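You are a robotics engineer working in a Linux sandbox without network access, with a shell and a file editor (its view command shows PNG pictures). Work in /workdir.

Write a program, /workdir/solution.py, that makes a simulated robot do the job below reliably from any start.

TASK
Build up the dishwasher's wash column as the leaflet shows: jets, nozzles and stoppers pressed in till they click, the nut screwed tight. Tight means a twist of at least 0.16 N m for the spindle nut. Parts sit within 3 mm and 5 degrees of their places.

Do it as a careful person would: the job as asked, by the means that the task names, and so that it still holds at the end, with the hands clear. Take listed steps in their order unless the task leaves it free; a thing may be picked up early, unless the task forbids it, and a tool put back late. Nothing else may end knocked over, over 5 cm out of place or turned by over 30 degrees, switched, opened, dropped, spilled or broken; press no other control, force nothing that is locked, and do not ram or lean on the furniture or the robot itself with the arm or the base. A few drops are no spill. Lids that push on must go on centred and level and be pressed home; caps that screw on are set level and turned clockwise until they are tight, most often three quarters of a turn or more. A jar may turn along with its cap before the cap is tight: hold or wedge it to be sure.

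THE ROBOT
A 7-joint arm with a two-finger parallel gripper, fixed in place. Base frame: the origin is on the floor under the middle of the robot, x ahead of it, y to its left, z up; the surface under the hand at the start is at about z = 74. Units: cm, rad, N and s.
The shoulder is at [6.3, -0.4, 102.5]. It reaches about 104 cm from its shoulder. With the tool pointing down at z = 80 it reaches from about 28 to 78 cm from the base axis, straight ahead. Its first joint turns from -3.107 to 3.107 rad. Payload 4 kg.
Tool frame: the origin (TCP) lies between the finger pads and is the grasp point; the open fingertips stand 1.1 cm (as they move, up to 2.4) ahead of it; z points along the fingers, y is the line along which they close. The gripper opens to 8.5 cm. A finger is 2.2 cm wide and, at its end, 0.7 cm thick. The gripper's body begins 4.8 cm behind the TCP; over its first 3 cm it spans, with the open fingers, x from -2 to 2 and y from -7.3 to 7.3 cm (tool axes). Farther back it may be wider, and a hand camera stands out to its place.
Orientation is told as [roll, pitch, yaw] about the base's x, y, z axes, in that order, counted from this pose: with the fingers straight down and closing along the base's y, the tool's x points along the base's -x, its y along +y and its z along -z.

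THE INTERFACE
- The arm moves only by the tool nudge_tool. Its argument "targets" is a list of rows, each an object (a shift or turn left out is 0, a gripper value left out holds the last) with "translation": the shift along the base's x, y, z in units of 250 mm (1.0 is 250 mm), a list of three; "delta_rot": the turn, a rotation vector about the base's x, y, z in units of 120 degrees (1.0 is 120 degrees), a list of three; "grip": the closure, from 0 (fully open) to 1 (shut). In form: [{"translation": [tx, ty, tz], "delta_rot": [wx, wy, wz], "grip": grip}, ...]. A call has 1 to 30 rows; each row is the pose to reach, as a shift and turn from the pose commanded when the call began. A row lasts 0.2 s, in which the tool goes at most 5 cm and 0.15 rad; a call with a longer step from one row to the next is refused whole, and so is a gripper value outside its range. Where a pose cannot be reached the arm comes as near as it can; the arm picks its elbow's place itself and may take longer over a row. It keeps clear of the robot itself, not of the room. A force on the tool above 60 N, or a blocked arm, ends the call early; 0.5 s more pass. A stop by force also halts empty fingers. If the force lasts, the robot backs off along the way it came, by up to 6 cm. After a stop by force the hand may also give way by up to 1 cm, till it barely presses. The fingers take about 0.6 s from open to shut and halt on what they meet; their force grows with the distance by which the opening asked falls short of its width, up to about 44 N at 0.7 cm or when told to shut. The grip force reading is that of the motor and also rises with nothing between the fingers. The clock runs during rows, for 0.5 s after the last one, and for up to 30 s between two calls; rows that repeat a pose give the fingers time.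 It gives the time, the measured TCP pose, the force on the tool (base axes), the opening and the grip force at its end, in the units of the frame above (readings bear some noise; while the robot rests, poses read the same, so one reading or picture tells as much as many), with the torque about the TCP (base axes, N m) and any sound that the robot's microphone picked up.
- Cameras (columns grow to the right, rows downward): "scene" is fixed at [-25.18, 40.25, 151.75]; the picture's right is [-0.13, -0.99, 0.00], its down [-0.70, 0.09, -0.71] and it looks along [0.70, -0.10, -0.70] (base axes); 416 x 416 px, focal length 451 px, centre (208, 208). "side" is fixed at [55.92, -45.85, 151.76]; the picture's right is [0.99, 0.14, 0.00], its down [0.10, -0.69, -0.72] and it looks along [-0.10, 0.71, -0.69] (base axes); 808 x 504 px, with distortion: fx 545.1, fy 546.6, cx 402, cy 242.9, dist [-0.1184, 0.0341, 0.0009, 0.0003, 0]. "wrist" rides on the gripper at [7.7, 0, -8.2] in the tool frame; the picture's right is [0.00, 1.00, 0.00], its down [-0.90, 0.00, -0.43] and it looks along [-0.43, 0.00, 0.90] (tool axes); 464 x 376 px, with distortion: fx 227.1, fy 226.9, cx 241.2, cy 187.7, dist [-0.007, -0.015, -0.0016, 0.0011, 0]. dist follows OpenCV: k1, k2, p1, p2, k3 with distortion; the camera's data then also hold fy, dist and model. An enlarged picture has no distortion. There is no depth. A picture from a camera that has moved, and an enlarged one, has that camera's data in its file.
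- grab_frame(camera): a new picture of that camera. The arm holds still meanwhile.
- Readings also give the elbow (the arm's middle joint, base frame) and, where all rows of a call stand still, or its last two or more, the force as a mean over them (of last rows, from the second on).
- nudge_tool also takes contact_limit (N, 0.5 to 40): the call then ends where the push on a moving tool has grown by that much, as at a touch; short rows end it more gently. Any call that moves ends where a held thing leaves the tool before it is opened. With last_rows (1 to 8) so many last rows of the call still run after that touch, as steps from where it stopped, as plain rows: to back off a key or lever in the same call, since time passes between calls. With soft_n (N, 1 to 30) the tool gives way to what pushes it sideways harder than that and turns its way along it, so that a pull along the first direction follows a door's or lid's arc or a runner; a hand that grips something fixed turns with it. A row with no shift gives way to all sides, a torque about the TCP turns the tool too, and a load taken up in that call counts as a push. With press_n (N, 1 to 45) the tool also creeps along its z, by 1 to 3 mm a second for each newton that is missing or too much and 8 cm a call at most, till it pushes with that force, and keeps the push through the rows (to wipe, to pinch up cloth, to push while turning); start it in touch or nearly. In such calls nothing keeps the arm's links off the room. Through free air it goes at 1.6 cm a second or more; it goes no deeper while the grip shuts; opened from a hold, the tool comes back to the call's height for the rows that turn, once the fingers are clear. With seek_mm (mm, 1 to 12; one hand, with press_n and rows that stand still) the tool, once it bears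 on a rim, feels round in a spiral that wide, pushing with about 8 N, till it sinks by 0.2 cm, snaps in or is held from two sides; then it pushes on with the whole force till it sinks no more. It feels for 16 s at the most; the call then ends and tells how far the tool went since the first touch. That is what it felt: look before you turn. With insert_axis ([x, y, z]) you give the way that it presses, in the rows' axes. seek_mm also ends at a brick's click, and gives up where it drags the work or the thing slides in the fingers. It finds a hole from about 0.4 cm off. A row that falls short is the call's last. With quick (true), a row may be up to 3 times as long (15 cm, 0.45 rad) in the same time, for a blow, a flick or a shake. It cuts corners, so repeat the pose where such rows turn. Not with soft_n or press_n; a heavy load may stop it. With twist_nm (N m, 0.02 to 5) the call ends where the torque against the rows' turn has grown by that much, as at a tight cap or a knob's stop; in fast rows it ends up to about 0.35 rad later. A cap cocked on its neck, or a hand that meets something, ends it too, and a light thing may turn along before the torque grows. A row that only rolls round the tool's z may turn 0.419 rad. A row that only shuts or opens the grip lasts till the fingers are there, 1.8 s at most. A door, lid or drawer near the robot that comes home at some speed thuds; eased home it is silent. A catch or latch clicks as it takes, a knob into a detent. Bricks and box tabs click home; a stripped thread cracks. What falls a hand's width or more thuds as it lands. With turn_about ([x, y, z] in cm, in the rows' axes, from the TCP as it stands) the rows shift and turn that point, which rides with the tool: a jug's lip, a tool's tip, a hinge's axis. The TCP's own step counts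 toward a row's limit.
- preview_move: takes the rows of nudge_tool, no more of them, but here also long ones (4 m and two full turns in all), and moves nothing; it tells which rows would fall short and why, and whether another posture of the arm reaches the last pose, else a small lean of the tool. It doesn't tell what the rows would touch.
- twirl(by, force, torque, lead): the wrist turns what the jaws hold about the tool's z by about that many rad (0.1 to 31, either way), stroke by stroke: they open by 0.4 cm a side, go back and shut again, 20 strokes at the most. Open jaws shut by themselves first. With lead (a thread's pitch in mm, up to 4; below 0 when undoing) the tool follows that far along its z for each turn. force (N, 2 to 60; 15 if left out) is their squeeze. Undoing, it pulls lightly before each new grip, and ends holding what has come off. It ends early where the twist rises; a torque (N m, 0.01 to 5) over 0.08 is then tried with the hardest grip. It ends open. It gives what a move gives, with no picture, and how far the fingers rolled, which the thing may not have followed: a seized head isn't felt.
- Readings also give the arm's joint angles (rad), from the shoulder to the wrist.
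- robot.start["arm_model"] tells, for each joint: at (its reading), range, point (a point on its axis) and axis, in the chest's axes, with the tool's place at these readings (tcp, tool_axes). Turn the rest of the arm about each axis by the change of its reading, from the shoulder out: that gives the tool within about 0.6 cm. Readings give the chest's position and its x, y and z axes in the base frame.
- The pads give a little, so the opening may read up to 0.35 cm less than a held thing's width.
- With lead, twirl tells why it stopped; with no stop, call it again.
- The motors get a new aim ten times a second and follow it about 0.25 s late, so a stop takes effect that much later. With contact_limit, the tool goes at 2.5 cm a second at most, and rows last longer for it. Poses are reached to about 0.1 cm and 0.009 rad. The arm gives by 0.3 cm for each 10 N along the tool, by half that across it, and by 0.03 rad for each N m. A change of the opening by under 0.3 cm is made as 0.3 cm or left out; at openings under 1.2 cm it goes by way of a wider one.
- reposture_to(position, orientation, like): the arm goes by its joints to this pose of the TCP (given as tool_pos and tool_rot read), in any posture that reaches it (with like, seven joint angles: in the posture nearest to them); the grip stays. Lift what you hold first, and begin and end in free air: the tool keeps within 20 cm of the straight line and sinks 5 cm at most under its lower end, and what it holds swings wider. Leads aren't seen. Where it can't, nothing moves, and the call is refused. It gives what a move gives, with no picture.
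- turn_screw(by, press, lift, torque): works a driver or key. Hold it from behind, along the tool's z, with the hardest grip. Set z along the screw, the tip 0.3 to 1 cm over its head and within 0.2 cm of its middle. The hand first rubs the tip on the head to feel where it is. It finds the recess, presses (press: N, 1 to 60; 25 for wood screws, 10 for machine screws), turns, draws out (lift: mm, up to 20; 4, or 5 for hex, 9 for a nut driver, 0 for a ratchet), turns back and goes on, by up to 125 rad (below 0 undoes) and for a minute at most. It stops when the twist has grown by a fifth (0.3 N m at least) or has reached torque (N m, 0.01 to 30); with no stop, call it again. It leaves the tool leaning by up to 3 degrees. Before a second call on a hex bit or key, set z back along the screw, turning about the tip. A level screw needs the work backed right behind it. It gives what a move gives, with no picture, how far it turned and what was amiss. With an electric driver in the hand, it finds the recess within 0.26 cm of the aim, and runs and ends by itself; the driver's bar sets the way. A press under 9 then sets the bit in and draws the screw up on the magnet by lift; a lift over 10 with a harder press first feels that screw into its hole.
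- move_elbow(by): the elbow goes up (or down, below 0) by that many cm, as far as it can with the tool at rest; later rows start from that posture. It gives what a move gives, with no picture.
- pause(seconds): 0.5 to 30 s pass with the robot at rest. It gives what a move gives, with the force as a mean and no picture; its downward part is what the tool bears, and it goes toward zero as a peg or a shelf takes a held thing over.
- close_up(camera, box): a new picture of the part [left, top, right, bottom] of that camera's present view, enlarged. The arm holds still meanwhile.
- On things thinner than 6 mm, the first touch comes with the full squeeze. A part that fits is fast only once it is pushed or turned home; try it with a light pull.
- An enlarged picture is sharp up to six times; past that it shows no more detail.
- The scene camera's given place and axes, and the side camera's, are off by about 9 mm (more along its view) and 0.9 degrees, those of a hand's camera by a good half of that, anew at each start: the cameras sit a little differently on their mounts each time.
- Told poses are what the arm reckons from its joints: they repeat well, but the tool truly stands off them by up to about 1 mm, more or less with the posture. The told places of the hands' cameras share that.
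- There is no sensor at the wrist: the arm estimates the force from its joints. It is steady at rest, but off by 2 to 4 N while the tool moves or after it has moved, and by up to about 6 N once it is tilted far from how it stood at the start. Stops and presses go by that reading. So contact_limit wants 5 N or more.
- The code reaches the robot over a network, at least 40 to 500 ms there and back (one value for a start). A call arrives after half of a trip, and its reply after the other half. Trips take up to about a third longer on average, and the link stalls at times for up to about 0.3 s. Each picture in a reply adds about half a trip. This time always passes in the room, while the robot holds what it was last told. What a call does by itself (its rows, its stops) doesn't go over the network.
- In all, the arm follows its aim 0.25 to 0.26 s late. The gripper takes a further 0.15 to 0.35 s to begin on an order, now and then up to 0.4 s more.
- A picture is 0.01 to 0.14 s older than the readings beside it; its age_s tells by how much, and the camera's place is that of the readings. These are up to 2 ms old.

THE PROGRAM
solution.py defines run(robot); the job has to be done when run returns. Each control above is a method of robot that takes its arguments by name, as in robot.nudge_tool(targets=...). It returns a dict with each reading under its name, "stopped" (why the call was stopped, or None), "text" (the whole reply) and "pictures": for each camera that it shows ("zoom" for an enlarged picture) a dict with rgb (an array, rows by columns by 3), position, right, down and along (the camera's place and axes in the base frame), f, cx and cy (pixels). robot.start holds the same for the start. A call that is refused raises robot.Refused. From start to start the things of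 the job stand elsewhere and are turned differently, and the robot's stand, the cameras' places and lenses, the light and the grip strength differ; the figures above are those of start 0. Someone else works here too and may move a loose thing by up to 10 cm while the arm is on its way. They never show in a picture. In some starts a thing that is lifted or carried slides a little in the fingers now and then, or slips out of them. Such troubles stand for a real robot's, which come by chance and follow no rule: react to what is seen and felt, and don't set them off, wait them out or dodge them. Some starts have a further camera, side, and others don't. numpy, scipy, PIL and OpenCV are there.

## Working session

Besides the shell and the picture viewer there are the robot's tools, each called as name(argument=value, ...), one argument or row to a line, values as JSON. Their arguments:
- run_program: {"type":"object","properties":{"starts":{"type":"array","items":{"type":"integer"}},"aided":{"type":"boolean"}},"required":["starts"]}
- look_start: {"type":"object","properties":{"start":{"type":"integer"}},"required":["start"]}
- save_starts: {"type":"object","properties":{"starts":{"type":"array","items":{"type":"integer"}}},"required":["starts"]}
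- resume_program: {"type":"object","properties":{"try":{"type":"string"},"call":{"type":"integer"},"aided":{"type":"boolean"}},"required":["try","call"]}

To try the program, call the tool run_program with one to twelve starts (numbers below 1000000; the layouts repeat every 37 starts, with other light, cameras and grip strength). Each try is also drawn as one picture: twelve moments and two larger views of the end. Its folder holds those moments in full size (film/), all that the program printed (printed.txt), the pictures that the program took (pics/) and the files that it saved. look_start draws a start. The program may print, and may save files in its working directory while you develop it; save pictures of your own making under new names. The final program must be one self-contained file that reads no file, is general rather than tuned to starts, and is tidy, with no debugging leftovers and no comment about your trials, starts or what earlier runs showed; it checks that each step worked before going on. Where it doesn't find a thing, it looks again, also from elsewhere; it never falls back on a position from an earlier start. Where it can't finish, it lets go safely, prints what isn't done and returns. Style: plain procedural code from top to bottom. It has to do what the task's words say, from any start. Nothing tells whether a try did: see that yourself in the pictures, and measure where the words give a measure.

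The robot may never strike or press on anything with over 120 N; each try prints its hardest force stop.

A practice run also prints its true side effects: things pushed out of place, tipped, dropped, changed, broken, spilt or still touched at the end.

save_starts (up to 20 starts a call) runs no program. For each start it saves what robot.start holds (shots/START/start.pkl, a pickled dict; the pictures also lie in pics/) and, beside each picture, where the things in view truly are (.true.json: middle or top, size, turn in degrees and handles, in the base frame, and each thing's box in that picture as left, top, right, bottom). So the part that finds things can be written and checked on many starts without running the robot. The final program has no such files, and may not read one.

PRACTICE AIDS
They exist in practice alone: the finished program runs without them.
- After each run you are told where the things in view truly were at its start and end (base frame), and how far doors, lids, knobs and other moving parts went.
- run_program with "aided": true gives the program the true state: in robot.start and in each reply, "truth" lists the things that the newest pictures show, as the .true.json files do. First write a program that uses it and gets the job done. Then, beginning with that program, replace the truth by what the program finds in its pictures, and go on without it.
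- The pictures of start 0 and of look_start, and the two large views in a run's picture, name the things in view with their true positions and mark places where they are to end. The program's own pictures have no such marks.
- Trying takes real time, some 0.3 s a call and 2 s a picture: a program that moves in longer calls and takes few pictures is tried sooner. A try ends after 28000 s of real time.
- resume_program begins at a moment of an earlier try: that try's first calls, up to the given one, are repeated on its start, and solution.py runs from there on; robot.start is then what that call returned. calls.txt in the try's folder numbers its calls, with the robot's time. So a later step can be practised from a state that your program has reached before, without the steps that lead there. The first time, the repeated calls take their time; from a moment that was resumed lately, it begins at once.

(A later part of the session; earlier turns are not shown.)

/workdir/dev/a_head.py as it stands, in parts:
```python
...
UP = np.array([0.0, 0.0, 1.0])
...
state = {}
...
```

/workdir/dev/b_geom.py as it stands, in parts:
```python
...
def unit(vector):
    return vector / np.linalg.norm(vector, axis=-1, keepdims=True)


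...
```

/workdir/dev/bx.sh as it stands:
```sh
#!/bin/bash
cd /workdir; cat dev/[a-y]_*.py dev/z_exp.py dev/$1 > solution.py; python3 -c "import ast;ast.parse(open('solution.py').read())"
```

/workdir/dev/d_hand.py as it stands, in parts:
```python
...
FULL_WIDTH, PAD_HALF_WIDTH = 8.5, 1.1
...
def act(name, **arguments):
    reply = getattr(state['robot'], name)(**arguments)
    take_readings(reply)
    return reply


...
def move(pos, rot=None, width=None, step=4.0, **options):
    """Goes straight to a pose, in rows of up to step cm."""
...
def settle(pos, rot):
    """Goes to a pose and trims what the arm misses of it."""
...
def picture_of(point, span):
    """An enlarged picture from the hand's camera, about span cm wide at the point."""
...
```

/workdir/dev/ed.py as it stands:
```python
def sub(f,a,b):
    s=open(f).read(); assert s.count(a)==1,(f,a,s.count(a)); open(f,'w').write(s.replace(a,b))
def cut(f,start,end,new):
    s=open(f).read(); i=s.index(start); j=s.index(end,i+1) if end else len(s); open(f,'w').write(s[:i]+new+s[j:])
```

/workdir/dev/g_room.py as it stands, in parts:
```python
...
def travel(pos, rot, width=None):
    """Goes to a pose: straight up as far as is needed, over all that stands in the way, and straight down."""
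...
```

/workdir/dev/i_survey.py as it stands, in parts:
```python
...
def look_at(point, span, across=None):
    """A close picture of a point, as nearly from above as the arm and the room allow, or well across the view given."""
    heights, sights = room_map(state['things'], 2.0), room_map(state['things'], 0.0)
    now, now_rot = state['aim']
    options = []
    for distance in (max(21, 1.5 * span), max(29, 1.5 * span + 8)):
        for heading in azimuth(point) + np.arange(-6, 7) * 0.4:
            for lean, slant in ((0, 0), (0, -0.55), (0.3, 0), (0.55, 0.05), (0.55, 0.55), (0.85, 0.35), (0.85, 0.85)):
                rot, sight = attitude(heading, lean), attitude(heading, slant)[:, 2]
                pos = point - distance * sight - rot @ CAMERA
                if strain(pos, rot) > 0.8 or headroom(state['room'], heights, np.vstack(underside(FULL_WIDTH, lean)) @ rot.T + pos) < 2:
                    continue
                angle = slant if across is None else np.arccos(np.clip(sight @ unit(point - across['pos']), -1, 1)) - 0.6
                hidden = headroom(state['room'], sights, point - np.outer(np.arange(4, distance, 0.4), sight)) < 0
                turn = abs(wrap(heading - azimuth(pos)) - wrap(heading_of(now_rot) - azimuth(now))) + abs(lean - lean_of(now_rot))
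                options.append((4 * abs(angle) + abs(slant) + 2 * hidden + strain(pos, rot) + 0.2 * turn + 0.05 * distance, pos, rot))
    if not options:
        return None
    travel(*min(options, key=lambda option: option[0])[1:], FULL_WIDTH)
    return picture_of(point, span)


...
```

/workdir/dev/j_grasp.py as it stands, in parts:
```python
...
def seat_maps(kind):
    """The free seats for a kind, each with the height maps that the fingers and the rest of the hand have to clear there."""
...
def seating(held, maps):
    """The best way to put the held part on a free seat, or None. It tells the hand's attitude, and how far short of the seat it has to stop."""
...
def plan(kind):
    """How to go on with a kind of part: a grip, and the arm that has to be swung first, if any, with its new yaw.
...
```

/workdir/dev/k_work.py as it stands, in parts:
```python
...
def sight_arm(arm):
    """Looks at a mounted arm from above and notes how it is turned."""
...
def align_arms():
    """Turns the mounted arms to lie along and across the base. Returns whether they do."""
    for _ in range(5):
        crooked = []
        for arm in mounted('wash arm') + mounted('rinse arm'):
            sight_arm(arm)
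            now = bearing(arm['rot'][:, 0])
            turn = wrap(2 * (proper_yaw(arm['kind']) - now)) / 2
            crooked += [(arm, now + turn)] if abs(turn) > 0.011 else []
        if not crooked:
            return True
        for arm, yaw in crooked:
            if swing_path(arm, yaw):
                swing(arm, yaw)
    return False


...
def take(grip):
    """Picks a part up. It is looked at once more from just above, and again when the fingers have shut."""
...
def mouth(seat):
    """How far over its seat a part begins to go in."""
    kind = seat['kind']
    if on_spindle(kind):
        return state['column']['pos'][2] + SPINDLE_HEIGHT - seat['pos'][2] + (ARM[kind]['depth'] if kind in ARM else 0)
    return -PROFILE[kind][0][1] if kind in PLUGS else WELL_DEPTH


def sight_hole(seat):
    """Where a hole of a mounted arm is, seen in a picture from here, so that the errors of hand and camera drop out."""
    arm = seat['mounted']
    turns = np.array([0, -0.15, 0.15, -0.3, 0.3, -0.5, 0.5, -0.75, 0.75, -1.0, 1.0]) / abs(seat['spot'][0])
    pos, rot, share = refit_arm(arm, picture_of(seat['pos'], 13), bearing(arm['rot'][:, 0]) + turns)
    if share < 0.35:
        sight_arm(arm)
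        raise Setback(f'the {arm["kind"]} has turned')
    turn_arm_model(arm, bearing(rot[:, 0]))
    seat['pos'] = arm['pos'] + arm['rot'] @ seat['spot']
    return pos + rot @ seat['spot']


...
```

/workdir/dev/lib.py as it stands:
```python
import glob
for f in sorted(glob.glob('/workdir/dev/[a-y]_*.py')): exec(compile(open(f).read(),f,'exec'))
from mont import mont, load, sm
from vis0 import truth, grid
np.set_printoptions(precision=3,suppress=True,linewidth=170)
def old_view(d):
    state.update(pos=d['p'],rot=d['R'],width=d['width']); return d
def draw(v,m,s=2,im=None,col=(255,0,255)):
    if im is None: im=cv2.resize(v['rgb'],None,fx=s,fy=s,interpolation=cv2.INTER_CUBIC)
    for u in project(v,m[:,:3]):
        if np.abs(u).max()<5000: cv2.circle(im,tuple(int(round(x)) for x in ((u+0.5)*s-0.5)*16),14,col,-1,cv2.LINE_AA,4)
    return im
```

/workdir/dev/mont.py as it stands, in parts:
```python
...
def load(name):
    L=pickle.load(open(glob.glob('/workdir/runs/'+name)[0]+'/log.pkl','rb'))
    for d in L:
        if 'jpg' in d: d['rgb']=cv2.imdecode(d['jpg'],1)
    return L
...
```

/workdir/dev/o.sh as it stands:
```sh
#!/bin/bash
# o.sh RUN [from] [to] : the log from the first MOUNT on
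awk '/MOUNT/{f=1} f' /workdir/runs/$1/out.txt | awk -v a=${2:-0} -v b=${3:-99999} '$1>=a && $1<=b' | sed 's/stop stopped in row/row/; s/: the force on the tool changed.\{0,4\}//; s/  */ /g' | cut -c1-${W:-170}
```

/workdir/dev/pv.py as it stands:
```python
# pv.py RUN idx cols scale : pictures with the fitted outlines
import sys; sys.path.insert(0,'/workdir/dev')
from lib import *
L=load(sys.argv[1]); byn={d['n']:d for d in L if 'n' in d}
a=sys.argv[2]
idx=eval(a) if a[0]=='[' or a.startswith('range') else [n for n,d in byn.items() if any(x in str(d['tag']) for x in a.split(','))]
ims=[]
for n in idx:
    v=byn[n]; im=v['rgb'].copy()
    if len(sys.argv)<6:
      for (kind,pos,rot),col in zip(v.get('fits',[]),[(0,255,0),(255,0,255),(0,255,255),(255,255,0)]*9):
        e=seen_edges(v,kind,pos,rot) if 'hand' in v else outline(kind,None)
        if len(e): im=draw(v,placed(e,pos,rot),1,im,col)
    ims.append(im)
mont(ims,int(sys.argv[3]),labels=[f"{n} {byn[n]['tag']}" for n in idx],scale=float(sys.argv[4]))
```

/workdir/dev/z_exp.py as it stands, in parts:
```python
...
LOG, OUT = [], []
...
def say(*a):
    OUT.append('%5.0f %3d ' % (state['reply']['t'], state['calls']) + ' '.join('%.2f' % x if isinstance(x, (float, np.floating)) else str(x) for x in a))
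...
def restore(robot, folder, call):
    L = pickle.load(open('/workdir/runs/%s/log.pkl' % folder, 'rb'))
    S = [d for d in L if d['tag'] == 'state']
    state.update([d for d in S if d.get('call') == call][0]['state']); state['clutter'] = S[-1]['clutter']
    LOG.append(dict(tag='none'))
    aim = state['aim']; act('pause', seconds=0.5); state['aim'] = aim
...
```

View /workdir/m.png

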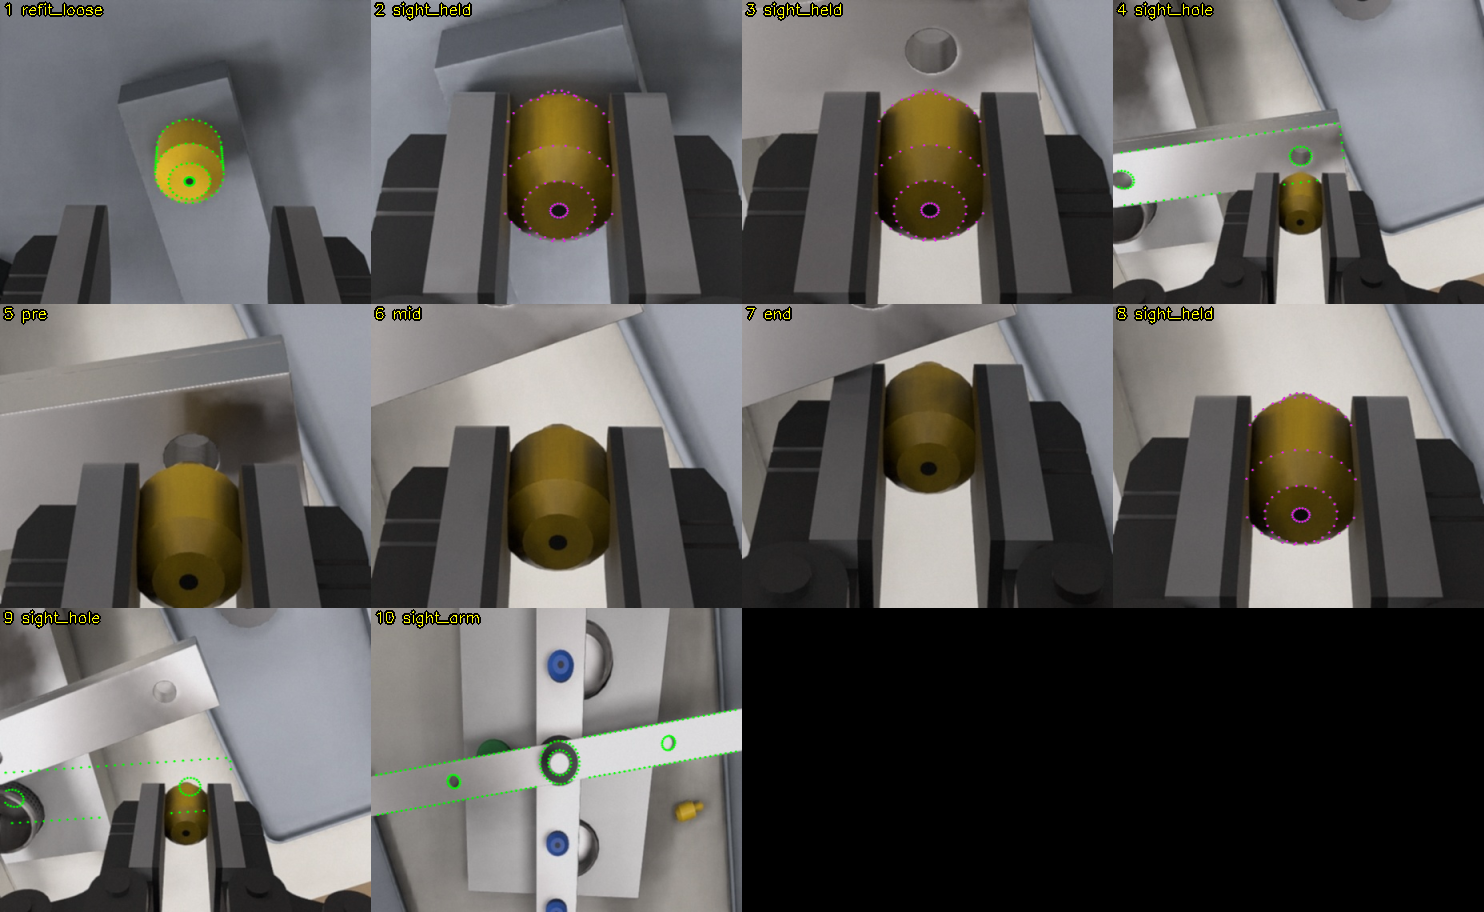

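```bash
cd /workdir; W=150 dev/o.sh 016_start0 1240 2600 | grep -v "held d\|identify\|refit_loose\|rise" | sed 's/share//; s/rinse arm//; s/\.feel_in 7//; s/ F \[.*//; s/ d \[.*\] dyaw/ dyaw/' | cut -c1-100 | awk '{ $1="";$2=""; printf "%s |", $0; if ($0 ~ /fed|press|MOUNT|plan|seat/) print "" }' | cut -c1-700; echo; echo START10;  W=150 dev/o.sh 016_start10 | awk '/MOUNT nozzle/{f=1} f' | grep -v "held d\|identify\|refit_loose\|rise" | sed 's/share//; s/rinse arm//; s/\.feel_in 7//; s/ F \[.*//; s/ d \[.*\] dyaw/ dyaw/' | cut -c1-100 | awk '{ $1="";$2=""; printf "%s |", $0; if ($0 ~ /fed|press|MOUNT|plan|seat/) print "" }' | cut -c1-500
```

```text
  p [54.27, 14.23, 86.57] |  arm 0.98 dyaw 0.30 off -4.28 #233 |  p [54.0, 14.14, 86.57] |  arm 0.97 dyaw -0.03 off -4.31 #235 |  p [54.11, 14.46, 86.61] |  arm 0.93 dyaw -0.14 off -4.45 #237 |  p [54.19, 13.79, 86.53] |  arm 1.00 dyaw 0.06 off -4.39 #239 |  p [54.24, 14.47, 86.63] |  arm 0.92 dyaw 0.11 off -4.29 #241 |  p [53.91, 13.89, 86.6] |  arm 1.00 dyaw 0.02 off -4.26 #243 |  p [53.87, 14.4, 86.63] |  arm 0.95 dyaw 0.06 off -4.20 #245 |  p [54.46, 13.99, 86.53] |  fed NO |
  > park |  plan nozzle seat [52.29 6.88 75.09] tilt 90 lean -5 85 head 28 w 1.40 2.80 cost 0.90 0.44 |
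  taken w 1.36 held [-1.17 0. 1.95] lean 84 [0.69, 0.67, 0.67] #249 |  seat [-13. 0. 0.] lean 84 head -86 short 0.00 |
  arm 0.96 dyaw 0.39 off -3.81 #251 |  p [40.35, 40.27, 86.37] |  arm 0.99 dyaw -3.93 off -7.73 #253 |  p [41.41, 40.53, 86.2] |  fed h -0.37 sag 0.65 |
  .press p [41.51, 40.54, 85.13] |
  press True [ 0.1 0.01 -1.07] [3.9, -0.5, 28.0] |
  MOUNT nozzle |
  plan nozzle PARK [73.13 -0.69 74.69] tilt 90 lean 0 0 head 33 w 2.20 3.60 cost 0.37 0.38 |
  taken w 2.18 held [0.02 0.35 1.74] lean -7 [0.74, 0.82, 0.8] #255 |  > park |  plan nozzle seat [64.99 2.85 75.1 ] tilt 90 lean -5 85 head -23 w 1.40 2.80 cost 0.89 0.4 |
  taken w 1.36 held [-1.15 0. 1.91] lean 85 [0.05, 0.16, 0.5] #259 |  seat [13. 0. 0.] lean 85 head 83 short 0.00 |
  arm 0.91 dyaw 0.05 off -7.69 #261 |  p [53.49, 13.83, 86.33] |  arm 0.97 dyaw -1.76 off -9.45 #263 |  p [52.98, 13.89, 86.35] |  arm 0.98 dyaw -1.55 off -11.00 #265 |  p [52.74, 13.45, 86.32] |  arm 1.00 dyaw 0.21 off -10.79 #267 |  p [52.98, 13.67, 86.31] |  arm 0.95 dyaw 4.17 off -6.62 #269 |  p [53.56, 13.9, 86.34] |  arm 0.95 dyaw 0.16 off -6.46 #271 |  p [53.55, 14.45, 86.37] |  arm 0.91 dyaw -0.02 off -6.47 #273 |  p [53.76, 13.61, 86.3] |  arm 1.00 dyaw 0.08 off -6.40 #275 |  p [53.83, 14.25, 86.37] |  arm 0.92 dyaw -0.07 off -6.47 #277 |  p [53.54, 13.69, 86.34] |  arm 1.00 dyaw -0.40 off -6.87 #279 |  p [53.27, 14.15, 86.37] |  arm 0.97 dyaw 0.03 off -6.84 #281 |  p [53.84, 13.84,
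  > park |  plan nozzle seat [52.55 7.01 75.09] tilt 90 lean -5 85 head 28 w 1.40 2.80 cost 0.89 0.48 |
  taken w 1.36 held [-1.13 0. 1.91] lean 86 [0.1, 0.14, 0.61] #285 |  seat [13. 0. 0.] lean 86 head 83 short 0.01 |
  arm 0.93 dyaw 0.01 off -6.82 #287 |  p [53.63, 13.97, 86.49] |  arm 1.00 dyaw 2.75 off -4.08 #289 |  p [54.2, 14.46, 86.52] |  arm 0.97 dyaw -0.12 off -4.20 #291 |  p [54.2, 14.08, 86.52] |  arm 0.92 dyaw 2.37 off -1.83 #293 |  p [54.87, 14.55, 86.46] |  arm 0.91 dyaw 0.04 off -1.79 #295 |  p [54.39, 14.49, 86.49] |  arm 0.87 dyaw -3.89 off -5.68 #297 |  p [53.81, 14.5, 86.52] |  arm 0.91 dyaw -0.14 off -5.82 #299 |  p [53.91, 13.73, 86.42] |  arm 1.00 dyaw 0.29 off -5.53 #301 |  p [54.02, 14.41, 86.47] |  arm 0.92 dyaw 0.11 off -5.42 #303 |  p [53.68, 13.76, 86.49] |  arm 1.00 dyaw -0.00 off -5.43 #305 |  p [53.58, 14.28, 86.47] |  arm 1.00 dyaw 0.15 off -5.27 #307 |  p [54.23, 13.9, 86.4
  > park |  plan nozzle seat [52.49 6.89 75.09] tilt 90 lean -5 85 head 27 w 1.40 2.80 cost 0.89 0.46 |
  taken w 1.36 held [-1.19 0. 1.92] lean 85 [0.74, 0.77, 0.77] #311 |  seat [13. 0. 0.] lean 85 head 83 short 0.00 |
  arm 1.00 dyaw 0.02 off -5.26 #313 |  p [53.92, 14.01, 86.21] |  fed h -0.34 sag 0.65 |
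  .press p [53.96, 14.06, 85.33] |
  press True [ 0.04 0.05 -0.88] [4.1, -2.1, 14.8] |
  MOUNT nozzle |
  plan nozzle PARK [68.02 -2.59 74.69] tilt 91 lean 0 0 head -41 w 2.29 3.09 cost 0.65 0.12 |
  taken w 2.22 held [-0.53 -0.35 1.7 ] lean 92 [0.77, 0.78, 0.78] #315 |  > park |  plan nozzle seat [65.51 3.76 75.09] tilt 90 lean -5 85 head -19 w 1.40 2.80 cost 0.89 0.7 |
  > swing |  arm 0.85 dyaw 0.28 off -4.98 #318 |  arm 0.80 dyaw 0.37 off 55.11 #319 |  plan nozzle seat [65.51 3.76 75.09] tilt 90 lean -5 85 head -19 w 1.40 2.80 cost 0.89 0.7 |
  taken w 1.40 held [-1.25 0. 1.93] lean 84 [0.55, 0.56, 0.57] #321 |  seat [6.5 0. 0. ] lean 84 head 62 short 0.00 |
  arm 1.00 dyaw 0.10 off 55.21 #323 |  p [54.34, 25.43, 86.73] |  fed h 0.10 sag 0.33 |
  .press p [54.34, 25.47, 86.21] |
  press True [ 0. 0.04 -0.52] [3.3, 1.6, 11.7] |
  MOUNT nozzle |
  > search |  plan nozzle PARK [54.24 3.88 75.09] tilt 90 lean 0 0 head -47 w 2.20 3.60 cost 0.49 0.02 |
  taken w 2.18 held [0.51 0.28 1.7 ] lean 157 [0.57, 0.66, 0.66] #329 |  > park |  plan nozzle seat [52.65 7.33 75.1 ] tilt 91 lean -5 86 head -25 w 1.40 2.80 cost 0.88 0.5 |
  > swing |  arm 0.81 dyaw 0.04 off 55.25 #332 |  arm 0.70 dyaw 0.65 off 85.86 #333 |  plan nozzle seat [52.65 7.33 75.1 ] tilt 91 lean -5 86 head -25 w 1.40 2.80 cost 0.88 0.6 |
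  !! SETBACK in take the nozzle is not where it was [53.74 7.11 80.39] w 2.85 [0.103, 0.742 |  > regain |  > search |  plan nozzle seat [54.55 12.93 75.09] tilt 90 lean -5 85 head -30 w 1.40 2.80 cost 0.89 0. |
  taken w 1.40 held [-1.28 0. 1.96] lean 84 [0.6, 0.58, 0.6] #339 |  seat [-6.5 0. 0. ] lean 84 head -93 short 0.00 |
  arm 1.00 dyaw -0.46 off 85.40 #341 |  p [41.01, 26.17, 86.99] |  arm 1.00 dyaw 0.06 off 85.47 #343 |  p [41.14, 26.02, 87.0] |  arm 0.95 dyaw -3.92 off 81.54 #345 |  p [40.82, 26.76, 86.99] |  arm 1.00 dyaw 0.12 off 81.66 #347 |  p [40.7, 26.48, 86.95] |  arm 1.00 dyaw -0.16 off 81.49 #349 |  p [41.08, 26.65, 86.96] |  arm 0.96 dyaw 0.23 off 81.73 #351 |  p [41.12, 26.17, 86.98] |  arm 1.00 dyaw -0.14 off 81.59 #353 |  p [40.68, 26.89, 86.95] |  arm 1.00 dyaw 0.02 off 81.60 #355 |  p [40.85, 26.2, 86.98] |  arm 1.00 dyaw 2.43 off 84.04 #357 |  p [41.12, 26.7, 86.98] |  arm 1.00 dyaw 0.07 off 84.10 #359 |  p [41.33, 26.2, 86.99] |  arm 0.91 dyaw -0.17 off 83.93 #361 |  p [40.66, 26.41, 86.9
  > park |  plan nozzle seat [52.65 6.93 75.09] tilt 90 lean -5 85 head -0 w 1.40 2.80 cost 0.89 0.59 |
  taken w 1.36 held [-1.15 0. 1.93] lean 85 [0.19, 0.19, 0.7] #365 |  seat [-6.5 0. 0. ] lean 85 head -93 short 0.00 |
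  arm 1.00 dyaw -0.35 off 83.58 #367 |  p [41.01, 26.35, 86.91] |  arm 0.54 dyaw 7.67 off -88.75 #369 |  p [41.57, 25.51, 86.6] |  fed h 0.10 sag 0.33 |
  press False [-0.04 0. -0.85] [0.0, -2.3, 41.8] |
  fit sits nozzle 0.04 d [ 0. 0. -0.06] turn [-0. -0. -0.] #370 |  sits False |  > search |  plan nozzle PARK [39.66 37.83 74.69] tilt 90 lean 0 0 head -122 w 1.40 2.80 cost 0.11 0.3 |
  taken w 1.36 held [-0.53 0. 1.73] lean 90 [0.73, 0.13, 0.76] #397 |  > park |  plan nozzle seat [52.57 7. 75.1 ] tilt 91 lean -5 86 head -0 w 1.40 2.80 cost 0.89 0.61 s |
  taken w 1.40 held [-1.14 0. 1.92] lean 85 [0.21, 0.23, 0.54] #401 |  seat [-6.5 0. 0. ] lean 85 head -92 short 0.00 |
  arm 0.27 dyaw 0.95 off -87.79 #403 |  arm 0.74 dyaw -32.04 off 59.21 #404 |  !! SETBACK in sight_hole the has turned [ 45.31 31.82 108.17] w 8.50 [1.047, 0.529, 0.35 |  > regain |  > park |  > search |  plan nozzle PARK [25.13 30.51 75.09] tilt 89 lean 0 0 head 34 w 2.29 2.73 cost 1.15 0.45 |
  taken w 2.22 held [-0.31 -0.28 1.72] lean 86 [0.54, 0.13, 0.68] #429 |  > park |  plan nozzle seat [52.52 7.34 75.1 ] tilt 90 lean -5 85 head -20 w 1.40 2.80 cost 0.89 0.6 |
  > swing |  arm 0.76 dyaw 0.01 off 59.22 #432 |  arm 0.69 dyaw 0.64 off 89.85 #433 |  plan nozzle seat [52.52 7.34 75.1 ] tilt 90 lean -5 85 head -20 w 1.40 2.80 cost 0.89 0.6 |
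  taken w 1.40 held [-1.27 0. 1.9 ] lean 85 [0.66, 0.66, 0.66] #435 |  seat [-6.5 0. 0. ] lean 85 head -92 short 0.00 |
  arm 0.96 dyaw 0.09 off 89.94 #437 |  p [41.35, 25.72, 87.01] |  arm 0.98 dyaw -3.94 off 85.99 #439 |  p [41.24, 25.96, 87.03] |  arm 1.00 dyaw 6.70 off -87.30 #441 |  p [41.47, 25.55, 86.99] |  arm 1.00 dyaw 0.39 off -86.91 #443 |  p [41.46, 25.38, 86.8] |  arm 0.96 dyaw -0.95 off -87.86 #445 |  p [41.68, 25.58, 87.02] |  arm 1.00 dyaw 0.31 off -87.55 #447 |  p [41.68, 25.16, 87.01] |  arm 0.98 dyaw 0.16 off -87.39 #449 |  p [41.24, 25.73, 87.04] |  arm 1.00 dyaw -0.15 off -87.54 #451 |  p [41.41, 25.13, 86.98] |  arm 1.00 dyaw 0.02 off -87.51 #453 |  p [41.61, 25.82, 87.04] |  arm 1.00 dyaw 0.02 off -87.50 #455 |  p [41.86, 25.43, 87.01] |  arm 0.94 dyaw -0.45 off -87.94 #457 |  p [41.11,
  > park |  plan nozzle seat [52.58 6.37 75.09] tilt 90 lean -5 85 head 1 w 1.40 2.80 cost 0.89 0.61 |
  taken w 1.36 held [-1.23 0. 1.95] lean 84 [0.7, 0.66, 0.68] #461 |  seat [-6.5 0. 0. ] lean 84 head -92 short 0.00 |
  arm 1.00 dyaw 0.35 off -87.60 #463 |  p [41.49, 25.53, 87.01] |  arm 0.99 dyaw -4.82 off 87.58 #465 |  p [41.28, 25.79, 87.04] |  arm 1.00 dyaw 3.98 off -88.44 #467 |  p [41.39, 25.72, 87.0] |  arm 1.00 dyaw 0.50 off -87.94 #469 |  p [41.32, 25.42, 87.02] |  arm 0.96 dyaw 1.97 off -85.97 #471 |  p [41.78, 25.49, 87.01] |  arm 1.00 dyaw 0.20 off -85.77 #473 |  p [41.75, 24.93, 86.97] |  arm 0.97 dyaw 0.21 off -85.56 #475 |  p [41.42, 25.68, 87.01] |  arm 1.00 dyaw 0.21 off -85.35 #477 |  p [41.5, 24.98, 86.94] |  arm 0.96 dyaw -0.14 off -85.50 #479 |  p [41.71, 25.62, 87.02] |  arm 1.00 dyaw 0.20 off -85.29 #481 |  p [42.02, 25.23, 87.01] |  arm 1.00 dyaw -0.03 off -85.33 #483 |  p [41.31, 
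  > park |  plan nozzle seat [52.51 6.89 75.09] tilt 90 lean -5 85 head 0 w 1.40 2.80 cost 0.89 0.61 |
  taken w 1.36 held [-1.22 0. 1.96] lean 84 [0.68, 0.67, 0.68] #487 |  seat [-6.5 0. 0. ] lean 84 head -92 short 0.00 |
  arm 1.00 dyaw -0.03 off -85.36 #489 |  p [41.66, 25.24, 86.97] |  arm 0.88 dyaw -2.98 off -88.34 #491 |  p [41.47, 25.39, 86.69] |  fed h 0.09 sag 0.33 |
  .press p [41.49, 25.35, 86.15] |
  press True [ 0.02 -0.04 -0.54] [2.1, -0.7, 13.9] |
  MOUNT ring |
  plan ring seat [25.42 33.41 74.79] tilt 0 lean 0 -0 head -30 w 3.20 4.60 cost 0.75 0.00 s |
  taken w 3.08 held [-0.18 0. 2.35] lean 0 [0.46, 0.63, 0.63] #494 |  seat [0. 0. 9.] lean 0 head -2 short 0.00 |
  p [47.94, 27.63, 90.57] |  p [48.13, 27.79, 90.58] |

START10
  MOUNT nozzle |
  plan nozzle seat [73.55 12.91 75.72] tilt 0 lean 0 0 head -26 w 1.40 2.80 cost 0.64 0.00 sh |
  taken w 1.41 held [-0.04 0. 2.55] lean -0 [0.17, 0.67, 0.67] #154 |  seat [13. 0. 0.] lean -0 head -1 short 0.00 |
  arm 0.95 dyaw -0.04 off -0.03 #156 |  p [50.8, 41.12, 87.75] |  arm 0.97 dyaw -3.52 off -3.55 #158 |  p [51.65, 41.28, 87.67] |  arm 0.95 dyaw -2.91 off -6.46 #160 |  p [52.06, 41.2, 87.68] |  arm 0.95 dyaw -3.40 off -9.86 #162 |  p [53.06, 41.19, 87.68] |  arm 0.92 dyaw 0.64 off -9.22 #164 |  p [52.66, 41.45, 87.68] |  arm 0.97 dyaw 2.14 off -7.08 #166 |  p [52.6, 41.62, 87.65] |  arm 0.77 dyaw 0.22 off -6.86 #168 |  p [51.97, 41.08, 87.7] |  arm 0.98 dyaw 0.16 off -6.70 #170 |  p [52.59, 41.
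  > park |  plan nozzle seat [32.85 51.25 75.52] tilt 0 lean 0 -0 head -17 w 1.40 2.80 cost 0.55 0.00 s |
  taken w 1.41 held [0.06 0. 2.55] lean -0 [0.13, 0.14, 0.71] #180 |  seat [13. 0. 0.] lean -0 head 0 short 0.00 |
  arm 0.91 dyaw 0.36 off -5.68 #182 |  fed h -1.34 sag 0.65 |
  press False [ 0.02 0.08 -3.44] [-0.6, -0.9, 2.6] |
  .put_on_seat p [51.88, 41.23, 87.72] |
  fit sits nozzle 0.03 d [ 0. -0. 0.05] turn [ 0. -0. 0.] #183 |  sits False |  plan nozzle PARK [67.3 16.18 75.12] tilt 89 lean 0 0 head 44 w 1.40 2.80 cost 0.10 0.25 sh |
  !! SETBACK in take the nozzle has moved [67.55 16.46 80.26] w 2.85 [0.161, 1.021, -0.244, |  > regain |  plan nozzle PARK [67.7 15.91 75.12] tilt 89 lean 0 0 head 44 w 1.40 2.80 cost 0.10 0.52 sh |
  taken w 1.37 held [-0.51 0. 1.71] lean 90 [0.71, 0.25, 0.76] #185 |  > park |  plan nozzle seat [32.86 51.16 75.13] tilt 91 lean -5 86 head -28 w 1.40 2.80 cost 0.89 0.2 |
  taken w 1.37 held [-1.11 0. 1.95] lean 85 [0.15, 0.11, 0.78] #189 |  seat [13. 0. 0.] lean 85 head -70 short 0.03 |
  arm 0.28 dyaw -2.37 off -8.05 #191 |  .sight_arm p [49.38, 31.38, 108.15] |  arm 0.83 dyaw -16.05 off -21.73 #192 |  !! SETBACK in sight_hole the has turned [ 49.48 31.33 108.1 ] w 8.47 [0.808, 0.508, 0.028 |  > regain |  seat [13. 0. 0.] lean 85 head -68 short 0.03 |
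  arm 0.99 dyaw -0.10 off -21.83 #194 |  fed h -1.25 sag 0.65 |
  press False [ 0. 0.05 -3.61] [-0.1, -0.7, 1.7] |
  fit sits nozzle 0.05 d [-0. -0. 0.] turn [-0. 0. 0.] #195 |  sits False |  plan nozzle PARK [82.6 -3.03 74.72] tilt 91 lean 20 0 head 36 w 2.21 3.61 cost 0.79 0.25 s |
  taken w 2.20 held [-0.52 -0.28 1.93] lean -144 [0.85, 0.02, 0.02] #196 |  > park |  plan nozzle seat [31.37 50.57 75.13] tilt 91 lean -5 86 head -33 w 1.40 2.80 cost 0.88 0.2 |
  taken w 1.37 held [-1.24 0. 1.92] lean 86 [0.65, 0.74, 0.72] #200 |  seat [13. 0. 0.] lean 86 head -68 short 0.00 |
  arm 0.93 dyaw 0.01 off -21.83 #202 |  p [53.92, 41.9, 86.49] |  arm 0.90 dyaw 1.28 off -20.55 #204 |  p [53.8, 41.9, 86.5] |  arm 0.94 dyaw -0.06 off -20.61 #206 |  p [53.51, 42.05, 86.5] |  arm 0.94 dyaw 3.17 off -17.44 #208 |  p [52.8, 41.9, 86.51] |  arm 0.89 dyaw -0.37 off -17.81 #210 |  p [53.04, 42.19, 86.5] |  arm 0.97 dyaw 0.53 off -17.28 #212 |  p [53.23, 41.94, 86.48] |  arm 0.94 dyaw -0.13 off -17.41 #214 |  p [52.54, 42.21, 86.5] |  arm 0.97 dyaw 0.10 off -17.31 #216 |  p [52.96, 4
  > park |  plan nozzle seat [32.91 51.34 75.13] tilt 91 lean -5 86 head -28 w 1.40 2.80 cost 0.88 0.2 |
  taken w 1.41 held [-1.19 0. 1.91] lean 86 [0.15, 0.16, 0.59] #226 |  seat [13. 0. 0.] lean 86 head -68 short 0.00 |
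  arm 0.88 dyaw -0.36 off -17.66 #228 |  p [52.92, 42.09, 86.56] |  arm 0.98 dyaw 2.40 off -15.26 #230 |  p [52.62, 41.95, 86.59] |  arm 0.95 dyaw -3.06 off -18.32 #232 |  p [52.93, 42.21, 86.51] |  arm 0.92 dyaw 0.30 off -18.02 #234 |  p [52.95, 41.91, 86.57] |  arm 0.95 dyaw -0.30 off -18.32 #236 |  p [53.17, 42.31, 86.51] |  arm 0.97 dyaw -0.23 off -18.54 #238 |  p [53.57, 41.88, 86.57] |  arm 0.95 dyaw -0.10 off -18.64 #240 |  p [52.89, 42.28, 86.56] |  arm 1.00 dyaw -0.44 off -19.08 #242 | 
  > park |  plan nozzle seat [32.83 51.26 75.13] tilt 91 lean -5 86 head -28 w 1.40 2.80 cost 0.89 0. |
  taken w 1.37 held [-1.28 0. 1.95] lean 84 [0.67, 0.67, 0.66] #252 |  seat [13. 0. 0.] lean 84 head -68 short 0.00 |
  arm 0.89 dyaw 0.24 off -18.70 #254 |  p [53.26, 42.02, 86.58] |  arm 1.00 dyaw -3.32 off -22.03 #256 |  p [54.15, 41.88, 86.55] |  arm 0.97 dyaw -0.27 off -22.30 #258 |  p [53.81, 42.02, 86.56] |  arm 0.95 dyaw -0.08 off -22.38 #260 |  p [54.02, 41.75, 86.61] |  arm 0.95 dyaw 3.13 off -19.25 #262 |  p [53.42, 42.27, 86.56] |  arm 1.00 dyaw 0.44 off -18.81 #264 |  p [53.54, 41.87, 86.59] |  arm 0.97 dyaw 0.28 off -18.53 #266 |  p [52.81, 42.26, 86.58] |  arm 1.00 dyaw -0.25 off -18.79 #268 |  p
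  > park |  plan nozzle seat [32.84 51.16 75.13] tilt 91 lean -5 86 head -28 w 1.40 2.80 cost 0.89 0. |
  taken w 1.37 held [-1.3 0. 1.92] lean 85 [0.7, 0.72, 0.72] #278 |  seat [13. 0. 0.] lean 85 head -68 short 0.00 |
  arm 0.97 dyaw 0.07 off -18.84 #280 |  fed h -1.29 sag 0.65 |
  press False [ 0.02 0.01 -3.59] [0.0, -0.6, 0.9] |
  .put_on_seat p [53.16, 42.09, 86.69] |
  fit sits nozzle 0.12 d [0.02 0.01 0.14] turn [-1. -2. -0.] #281 |  sits False |  plan nozzle PARK [74.57 16.83 75.12] tilt 90 lean 0 0 head 122 w 2.29 2.73 cost 1.40 0.24 |
  !! SETBACK in touch_down stopped in row 6as much as was asked; the commanded pose now lie |  > regain |  plan nozzle PARK [74.72 16.72 75.12] tilt 90 lean 0 0 head -58 w 2.29 2.73 cost 2.23 0.55 |
  taken w 2.24 held [0.8 0.35 1.71] lean -89 [0.72, 0.82, 0.83] #283 |  > park |  plan nozzle seat [32.5 51.61 75.12] tilt 90 lean -5 85 head -4 w 1.40 2.80 cost 0.89 0.21 |
  taken w 1.41 held [-1.16 0. 1.94] lean 85 [0.19, 0.22, 0.61] #287 |  seat [13. 0. 0.] lean 85 head -68 short 0.00 |
  arm 0.37 dyaw 3.47 off -15.37 #289 |  fed h -1.29 sag 0.65 |
  press False [ 0.07 -0.02 -3.6 ] [1.1, -0.9, 0.4] |
  .put_on_seat p [52.37, 42.24, 86.51] |
  fit sits nozzle 0.18 d [ 0. 0. -0.01] turn [-1. 1. 0.] #290 |  sits False |  > search |  plan nozzle seat [53.81 41.57 75.18] tilt 0 lean 0 0 head -11 w 1.40 2.80 cost 0.56 0.00 |
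  > swing |  arm 0.80 dyaw -13.81 off -29.18 #300 |  arm 0.84 dyaw -0.47 off 14.16 #301 |  plan nozzle seat [53.81 41.57 75.18] tilt 0 lean -5 -5 head -11 w 1.40 2.80 cost 0.73 0.0 |
  taken w 1.37 held [0.02 0. 2.58] lean -6 [0.77, 0.77, 0.77] #303 |  seat [13. 0. 0.] lean -6 head -2 short 0.00 |
  !! SETBACK in feel_in the nozzle has slid in the fingers [47.77 40.22 90.07] w 1.37 [0.88 |  > regain |  ENDED Unfinished('the nozzle could not be mounted') |
```

```bash
cd /workdir/dev; python3 - <<'E'
from ed import *
sub('i_survey.py',"    travel(*min(options, key=lambda option: option[0])[1:], FULL_WIDTH)\n","    travel(*min(options, key=lambda option: option[0])[1:], None if state['held'] else FULL_WIDTH)\n")
sub('k_work.py',"    if share < 0.35:\n        sight_arm(arm)","    if share < 0.6:\n        sight_arm(arm)")
E
cat > p13.py <<'E'
def prepare():
    restore(state['robot'], '016_start0', 599)
    S = pickle.load(open('/workdir/runs/017_start0/log.pkl', 'rb'))[-1]['state']
    state['offsets'] = [np.median(S['offsets'], 0)] * 5; state['camera error'] = S['camera error']
    act('pause', seconds=0.5)
    state['limit'] = 9999
    grip, arm, yaw = plan('nozzle')
    take(grip)
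def aim_at(ahead, aside, h):
    for _ in range(3):
        try:
            way = seating(state['held'], seat_maps('nozzle')[-1:])
            seat, rot = way['seat'], way['rot']
            if 'rot0' in state: rot = state['rot0']
            state['rot0'] = rot
            over = seat['pos'] - rot @ state['held']['pos'] + (mouth(seat) + 1.5) * UP
            travel(over, rot) if np.linalg.norm(over - state['pos']) > 2 else move(over, rot)
            place = sight_hole(seat)
            break
        except Setback: pass
    out = unit((place - seat['mounted']['pos']) * [1, 1, 0])
    A = np.stack([np.cross(UP, out), out, UP], 1)
    pos = place - rot @ state['held']['pos']
    settle(pos + A @ [ahead, aside, h], rot)
    return pos, A, place
def experiment(robot):
    prepare()
    for speed, h in ((9, 2.3), (9, 1.2)):
      for ahead, aside in [(0, 0), (0, 0), (0, 0), (0.1, 0), (-0.1, 0), (0, 0.1), (0, -0.1), (0.2, 0), (-0.2, 0), (0, 0.2), (0, -0.2)]:
        pos, A, place = aim_at(ahead, aside, h)
        e0 = (state['pos'] - pos) @ A
        move(np.r_[state['aim'][0][:2], pos[2] - 0.3], step=speed)
        e1, f1 = (state['pos'] - pos) @ A, state['reply']['force'][2]
        if f1 < 4: move(np.r_[state['aim'][0][:2], pos[2] - 0.8], step=0.2, contact_limit=5)
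        state['tag'] = 'end'; picture_of(place, 6); say('TRIAL', h, ahead, aside, e0, e1, f1, (state['pos'] - pos) @ A, state['reply']['force'][2], state['heard'], '#%d' % (len(LOG) - 1))
        if 'snap' in state['heard']: return
        move(np.r_[state['pos'][:2], pos[2] + 1.3], step=0.3)
        move(np.r_[state['pos'][:2], pos[2] + 2.3])
E
./bx.sh p13.py
```

```text
(no output)
```

resume_program(
  try="016_start0",
  call=599,
)

```text
start 0: the program ran to its end; ended at 1062 s after 209 calls; force stops 0; side effects: rinse nozzle3 is still touched; picture: runs/020_start0/film.png
truly, at the start (base frame, cm): wash column middle [47.8, 27.4, 81.1], turned -149.0 degrees; filter cup middle [43.0, 50.9, 76.1], turned -135.0 degrees; filter cup middle [68.7, 26.2, 76.1], turned 156.0 degrees; drain bung middle [72.8, 19.1, 76.2], turned -45.0 degrees; slip ring middle [25.4, 33.2, 74.8], turned -45.0 degrees; slip ring middle [55.4, 9.6, 74.8], turned 82.0 degrees; spacer bush middle [31.7, 37.2, 75.2], turned 13.0 degrees; wash arm middle [24.4, 51.3, 76.5], turned 45.0 degrees; rinse arm middle [78.0, 14.7, 76.2], turned -142.0 degrees; wash jet middle [12.6, 46.7, 74.8], turned 125.0 degrees; wash jet middle [19.1, 35.5, 75.2], turned 27.0 degrees; wash jet middle [27.6, 44.6, 75.7], turned -45.0 degrees; wash jet middle [18.4, 52.6, 74.8], turned -125.0 degrees; arm stopper middle [36.3, 49.1, 75.4], turned 53.0 degrees; arm stopper middle [38.2, 55.2, 75.6], turned -45.0 degrees; rinse nozzle middle [63.4, 0.0, 75.1], turned 143.0 degrees
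truly, at the end (base frame, cm): wash column middle [47.8, 27.4, 81.1], turned -149.0 degrees; filter cup middle [53.8, 29.7, 76.5], turned -172.0 degrees; filter cup middle [43.1, 23.3, 76.5], turned 93.0 degrees; drain bung middle [45.3, 31.3, 76.6], turned -32.0 degrees; slip ring middle [25.4, 33.3, 74.8], turned -45.0 degrees; slip ring middle [47.8, 27.5, 79.4], turned 63.0 degrees; spacer bush middle [47.8, 27.5, 83.2], turned -74.0 degrees; wash arm middle [47.8, 27.5, 81.1], turned 34.0 degrees; rinse arm middle [47.7, 27.4, 85.0], turned 152.0 degrees; wash jet middle [52.1, 30.4, 81.7], turned -69.0 degrees; wash jet middle [43.5, 24.6, 81.7], turned 59.0 degrees; wash jet middle [56.1, 33.1, 81.7], turned -58.0 degrees; wash jet middle [39.5, 21.9, 81.7], turned 161.0 degrees; arm stopper middle [35.8, 19.4, 81.7], turned -47.0 degrees; arm stopper middle [59.8, 35.6, 81.6], turned -11.0 degrees; rinse nozzle middle [63.4, 0.0, 75.1], turned 143.0 degrees
```

```bash
cd /workdir; cat runs/020_start0/out.txt | grep -v feel_in | cut -c11-190; python3 dev/pv.py 020_start0 end 6 0.55
```

```text
  plan nozzle seat [66.48 12.88 75.69] tilt 0 lean 0 0 head 18 w 1.40 2.80 cost 0.55 0.00 short 0 
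    fit refit_loose nozzle share 0.94 d [ 0.   -0.01  0.12] turn [ 0. -0.  0.] #1
    held d [ 0.09  0.   -0.13] y 0.00 -0 [0.7, 0.7] #2
   taken w 1.40 held [-0.01  0.    2.57] lean -1 [0.96, 0.7, 0.7] #2
    arm rinse arm share 0.89 d [-0.06 -0.05  0.01] dyaw -0.11 off -0.62 #3
TRIAL 2.30 0 0 [0.02 0.09 2.29] [ 0.12  0.   -0.09] 5.20 [ 0.05 -0.01 -0.06] 5.20  #4
    arm rinse arm share 0.85 d [-0.09  0.01  0.01] dyaw 2.55 off 1.94 #5
TRIAL 2.30 0 0 [-0.03 -0.02  2.31] [ 0.07 -0.05 -0.11] 5.10 [ 0.05 -0.03 -0.1 ] 5.10  #6
    arm rinse arm share 0.88 d [-0.1   0.    0.01] dyaw 3.37 off 5.31 #7
   .end 5 p [55.62, 17.19, 87.66] F [0.8, 0.6, 2.3] w 1.40 44.60 stop stopped in row 4: the force on the tool changed by 
TRIAL 2.30 0 0 [ 0.01 -0.03  2.29] [ 0.03 -0.03 -0.15] 2.30 [ 0.09 -0.02 -0.11] 2.30  #8
    arm rinse arm share 0.87 d [-0.1   0.02  0.02] dyaw 3.10 off 8.41 #9
   .end 5 p [56.26, 17.71, 87.63] F [-0.9, 0.7, 3.5] w 1.40 43.90 stop stopped in row 4: the force on the tool changed by 
TRIAL 2.30 0.10 0 [ 0.09 -0.02  2.28] [ 0.2  -0.02 -0.15] 2.90 [ 0.23 -0.02 -0.14] 3.50  #10
    arm rinse arm share 0.84 d [-0.09 -0.01  0.01] dyaw 5.50 off 13.90 #11
TRIAL 2.30 -0.10 0 [-0.13  0.01  2.29] [-0.11 -0.01 -0.09] 4.50 [-0.04  0.   -0.1 ] 4.50  #12
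    arm rinse arm share 0.86 d [-0.08  0.01  0.01] dyaw 2.17 off 16.08 #13
   .end 5 p [57.42, 18.79, 87.48] F [0.6, 0.5, 1.9] w 1.40 43.80 stop stopped in row 3: the force on the tool changed by 
TRIAL 2.30 0 0.10 [0.04 0.07 2.27] [-0.01  0.01 -0.22] 3.80 [ 0.1  -0.01 -0.29] 1.90  #14
    arm rinse arm share 0.91 d [-0.1   0.02  0.01] dyaw -0.54 off 15.54 #15
TRIAL 2.30 0 -0.10 [-0.01 -0.13  2.32] [ 0.1  -0.01 -0.08] 4.30 [ 0.09 -0.01 -0.06] 4.30  #16
    arm rinse arm share 0.87 d [-0.08  0.02  0.01] dyaw 1.35 off 16.88 #17
   .end 5 p [57.68, 19.14, 87.74] F [0.4, 1.7, 2.8] w 1.40 44.40 stop stopped in row 4: the force on the tool changed by 
TRIAL 2.30 0.20 0 [ 0.15 -0.02  2.26] [ 0.23 -0.03 -0.05] 3.10 [ 0.34 -0.04 -0.03] 2.80  #18
    arm rinse arm share 0.86 d [-0.09  0.04  0.01] dyaw 2.21 off 19.09 #19
   .end 5 p [57.73, 19.15, 87.72] F [0.6, -1.1, 2.8] w 1.40 44.10 stop stopped in row 4: the force on the tool changed by 
TRIAL 2.30 -0.20 0 [-0.24  0.06  2.28] [-0.14  0.02 -0.07] 3.70 [-0.13  0.02 -0.09] 2.80  #20
    arm rinse arm share 0.95 d [-0.08  0.02  0.01] dyaw 0.18 off 19.28 #21
TRIAL 2.30 0 0.20 [-0.01  0.21  2.32] [ 0.08  0.21 -0.1 ] 4.00 [ 0.12  0.18 -0.12] 4.00  #22
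    arm rinse arm share 0.95 d [-0.07  0.    0.01] dyaw 0.30 off 19.58 #23
TRIAL 2.30 0 -0.20 [ 0.02 -0.24  2.27] [ 0.08 -0.28 -0.07] 5.20 [ 0.08 -0.25 -0.08] 5.20  #24
    arm rinse arm share 1.00 d [-0.08  0.02  0.01] dyaw -0.14 off 19.44 #25
   .end 5 p [57.95, 19.41, 87.63] F [0.8, 1.2, 3.0] w 1.40 44.10 stop stopped in row 4: the force on the tool changed by 
TRIAL 1.20 0 0 [ 0.06 -0.06  1.26] [ 0.05 -0.03 -0.12] 3.70 [ 0.16 -0.04 -0.1 ] 3.00  #26
    arm rinse arm share 0.83 d [-0.1   0.01  0.01] dyaw 5.88 off 25.32 #27
TRIAL 1.20 0 0 [-0.01 -0.01  1.19] [ 0.11 -0.04 -0.14] 4.00 [ 0.11 -0.06 -0.14] 4.00  #28
    arm rinse arm share 0.98 d [-0.08  0.01  0.01] dyaw 1.76 off 27.08 #29
   .end 5 p [58.92, 20.77, 87.66] F [-0.2, -0.7, 2.2] w 1.40 44.10 stop stopped in row 4: the force on the tool changed by 
TRIAL 1.20 0 0 [-0.04 -0.01  1.22] [ 0.01  0.02 -0.13] 3.30 [ 0.08  0.   -0.14] 2.20  #30
    arm rinse arm share 0.96 d [-0.08  0.02  0.01] dyaw -1.24 off 25.84 #31
   .end 5 p [58.75, 20.6, 87.64] F [0.5, 0.1, 2.5] w 1.40 43.40 stop stopped in row 4: the force on the tool changed by 
TRIAL 1.20 0.10 0 [ 0.09 -0.03  1.18] [ 0.09 -0.03 -0.12] 3.30 [ 0.13 -0.02 -0.11] 2.50  #32
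    arm rinse arm share 0.98 d [-0.09  0.02  0.01] dyaw 3.13 off 28.97 #33
   .end 5 p [59.03, 21.06, 87.41] F [2.1, 0.3, 3.8] w 1.40 43.70 stop stopped in row 4: the force on the tool changed by 
TRIAL 1.20 -0.10 0 [-0.09 -0.04  1.25] [-0.12  0.01 -0.15] 3.00 [-0.04 -0.02 -0.36] 3.80  #34
    arm rinse arm share 1.00 d [-0.08  0.02  0.01] dyaw -0.25 off 28.72 #35
   .end 5 p [59.21, 21.11, 87.68] F [-0.2, -0.6, 2.4] w 1.40 44.00 stop stopped in row 4: the force on the tool changed by 
TRIAL 1.20 0 0.10 [0.04 0.12 1.23] [ 0.08  0.1  -0.13] 2.90 [ 0.14  0.12 -0.08] 2.40  #36
    arm rinse arm share 0.94 d [-0.09  0.02  0.01] dyaw 1.00 off 29.72 #37
   .end 5 p [59.07, 21.39, 87.74] F [1.4, -1.3, 3.1] w 1.40 43.20 stop stopped in row 4: the force on the tool changed by 
TRIAL 1.20 0 -0.10 [-0.01 -0.13  1.19] [ 0.04 -0.12 -0.06] 3.20 [ 0.11 -0.12 -0.03] 3.10  #38
    arm rinse arm share 0.93 d [-0.09  0.02  0.01] dyaw 3.67 off 33.39 #39
TRIAL 1.20 0.20 0 [ 0.22 -0.06  1.2 ] [ 0.25 -0.08 -0.1 ] 4.00 [ 0.26 -0.08 -0.09] 4.00  #40
    arm rinse arm share 0.89 d [-0.09  0.03  0.01] dyaw -0.16 off 33.23 #41
TRIAL 1.20 -0.20 0 [-0.21 -0.01  1.22] [-0.18 -0.   -0.29] 1.10 [-0.18 -0.02 -0.74] 0.60  #42
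    arm rinse arm share 0.48 d [-0.01  0.01  0.  ] dyaw -5.47 off 27.75 #43
    arm rinse arm share 0.77 d [ 0.    0.05 -0.  ] dyaw -7.51 off 25.72 #44
!! SETBACK in sight_hole the rinse arm has turned [ 41.42  23.29 109.96] w 1.40 [0.52, 0.269, -0.079, 1.372, 0.021, 1.504, -0.016] #45
    arm rinse arm share 0.96 d [-0.07  0.02  0.01] dyaw -0.07 off 25.65 #45
   .end 5 p [58.94, 20.48, 87.59] F [0.4, 1.0, 3.4] w 1.40 44.00 stop stopped in row 4: the force on the tool changed by 
TRIAL 1.20 0 0.20 [0.03 0.21 1.24] [ 0.04  0.17 -0.13] 3.40 [ 0.15  0.18 -0.17] 3.40  #46
    arm rinse arm share 0.96 d [-0.08  0.02  0.01] dyaw -0.26 off 25.39 #47
TRIAL 1.20 0 -0.20 [ 0.01 -0.21  1.19] [ 0.11 -0.2  -0.09] 5.20 [ 0.13 -0.21 -0.1 ] 5.20  #48
DONE
```

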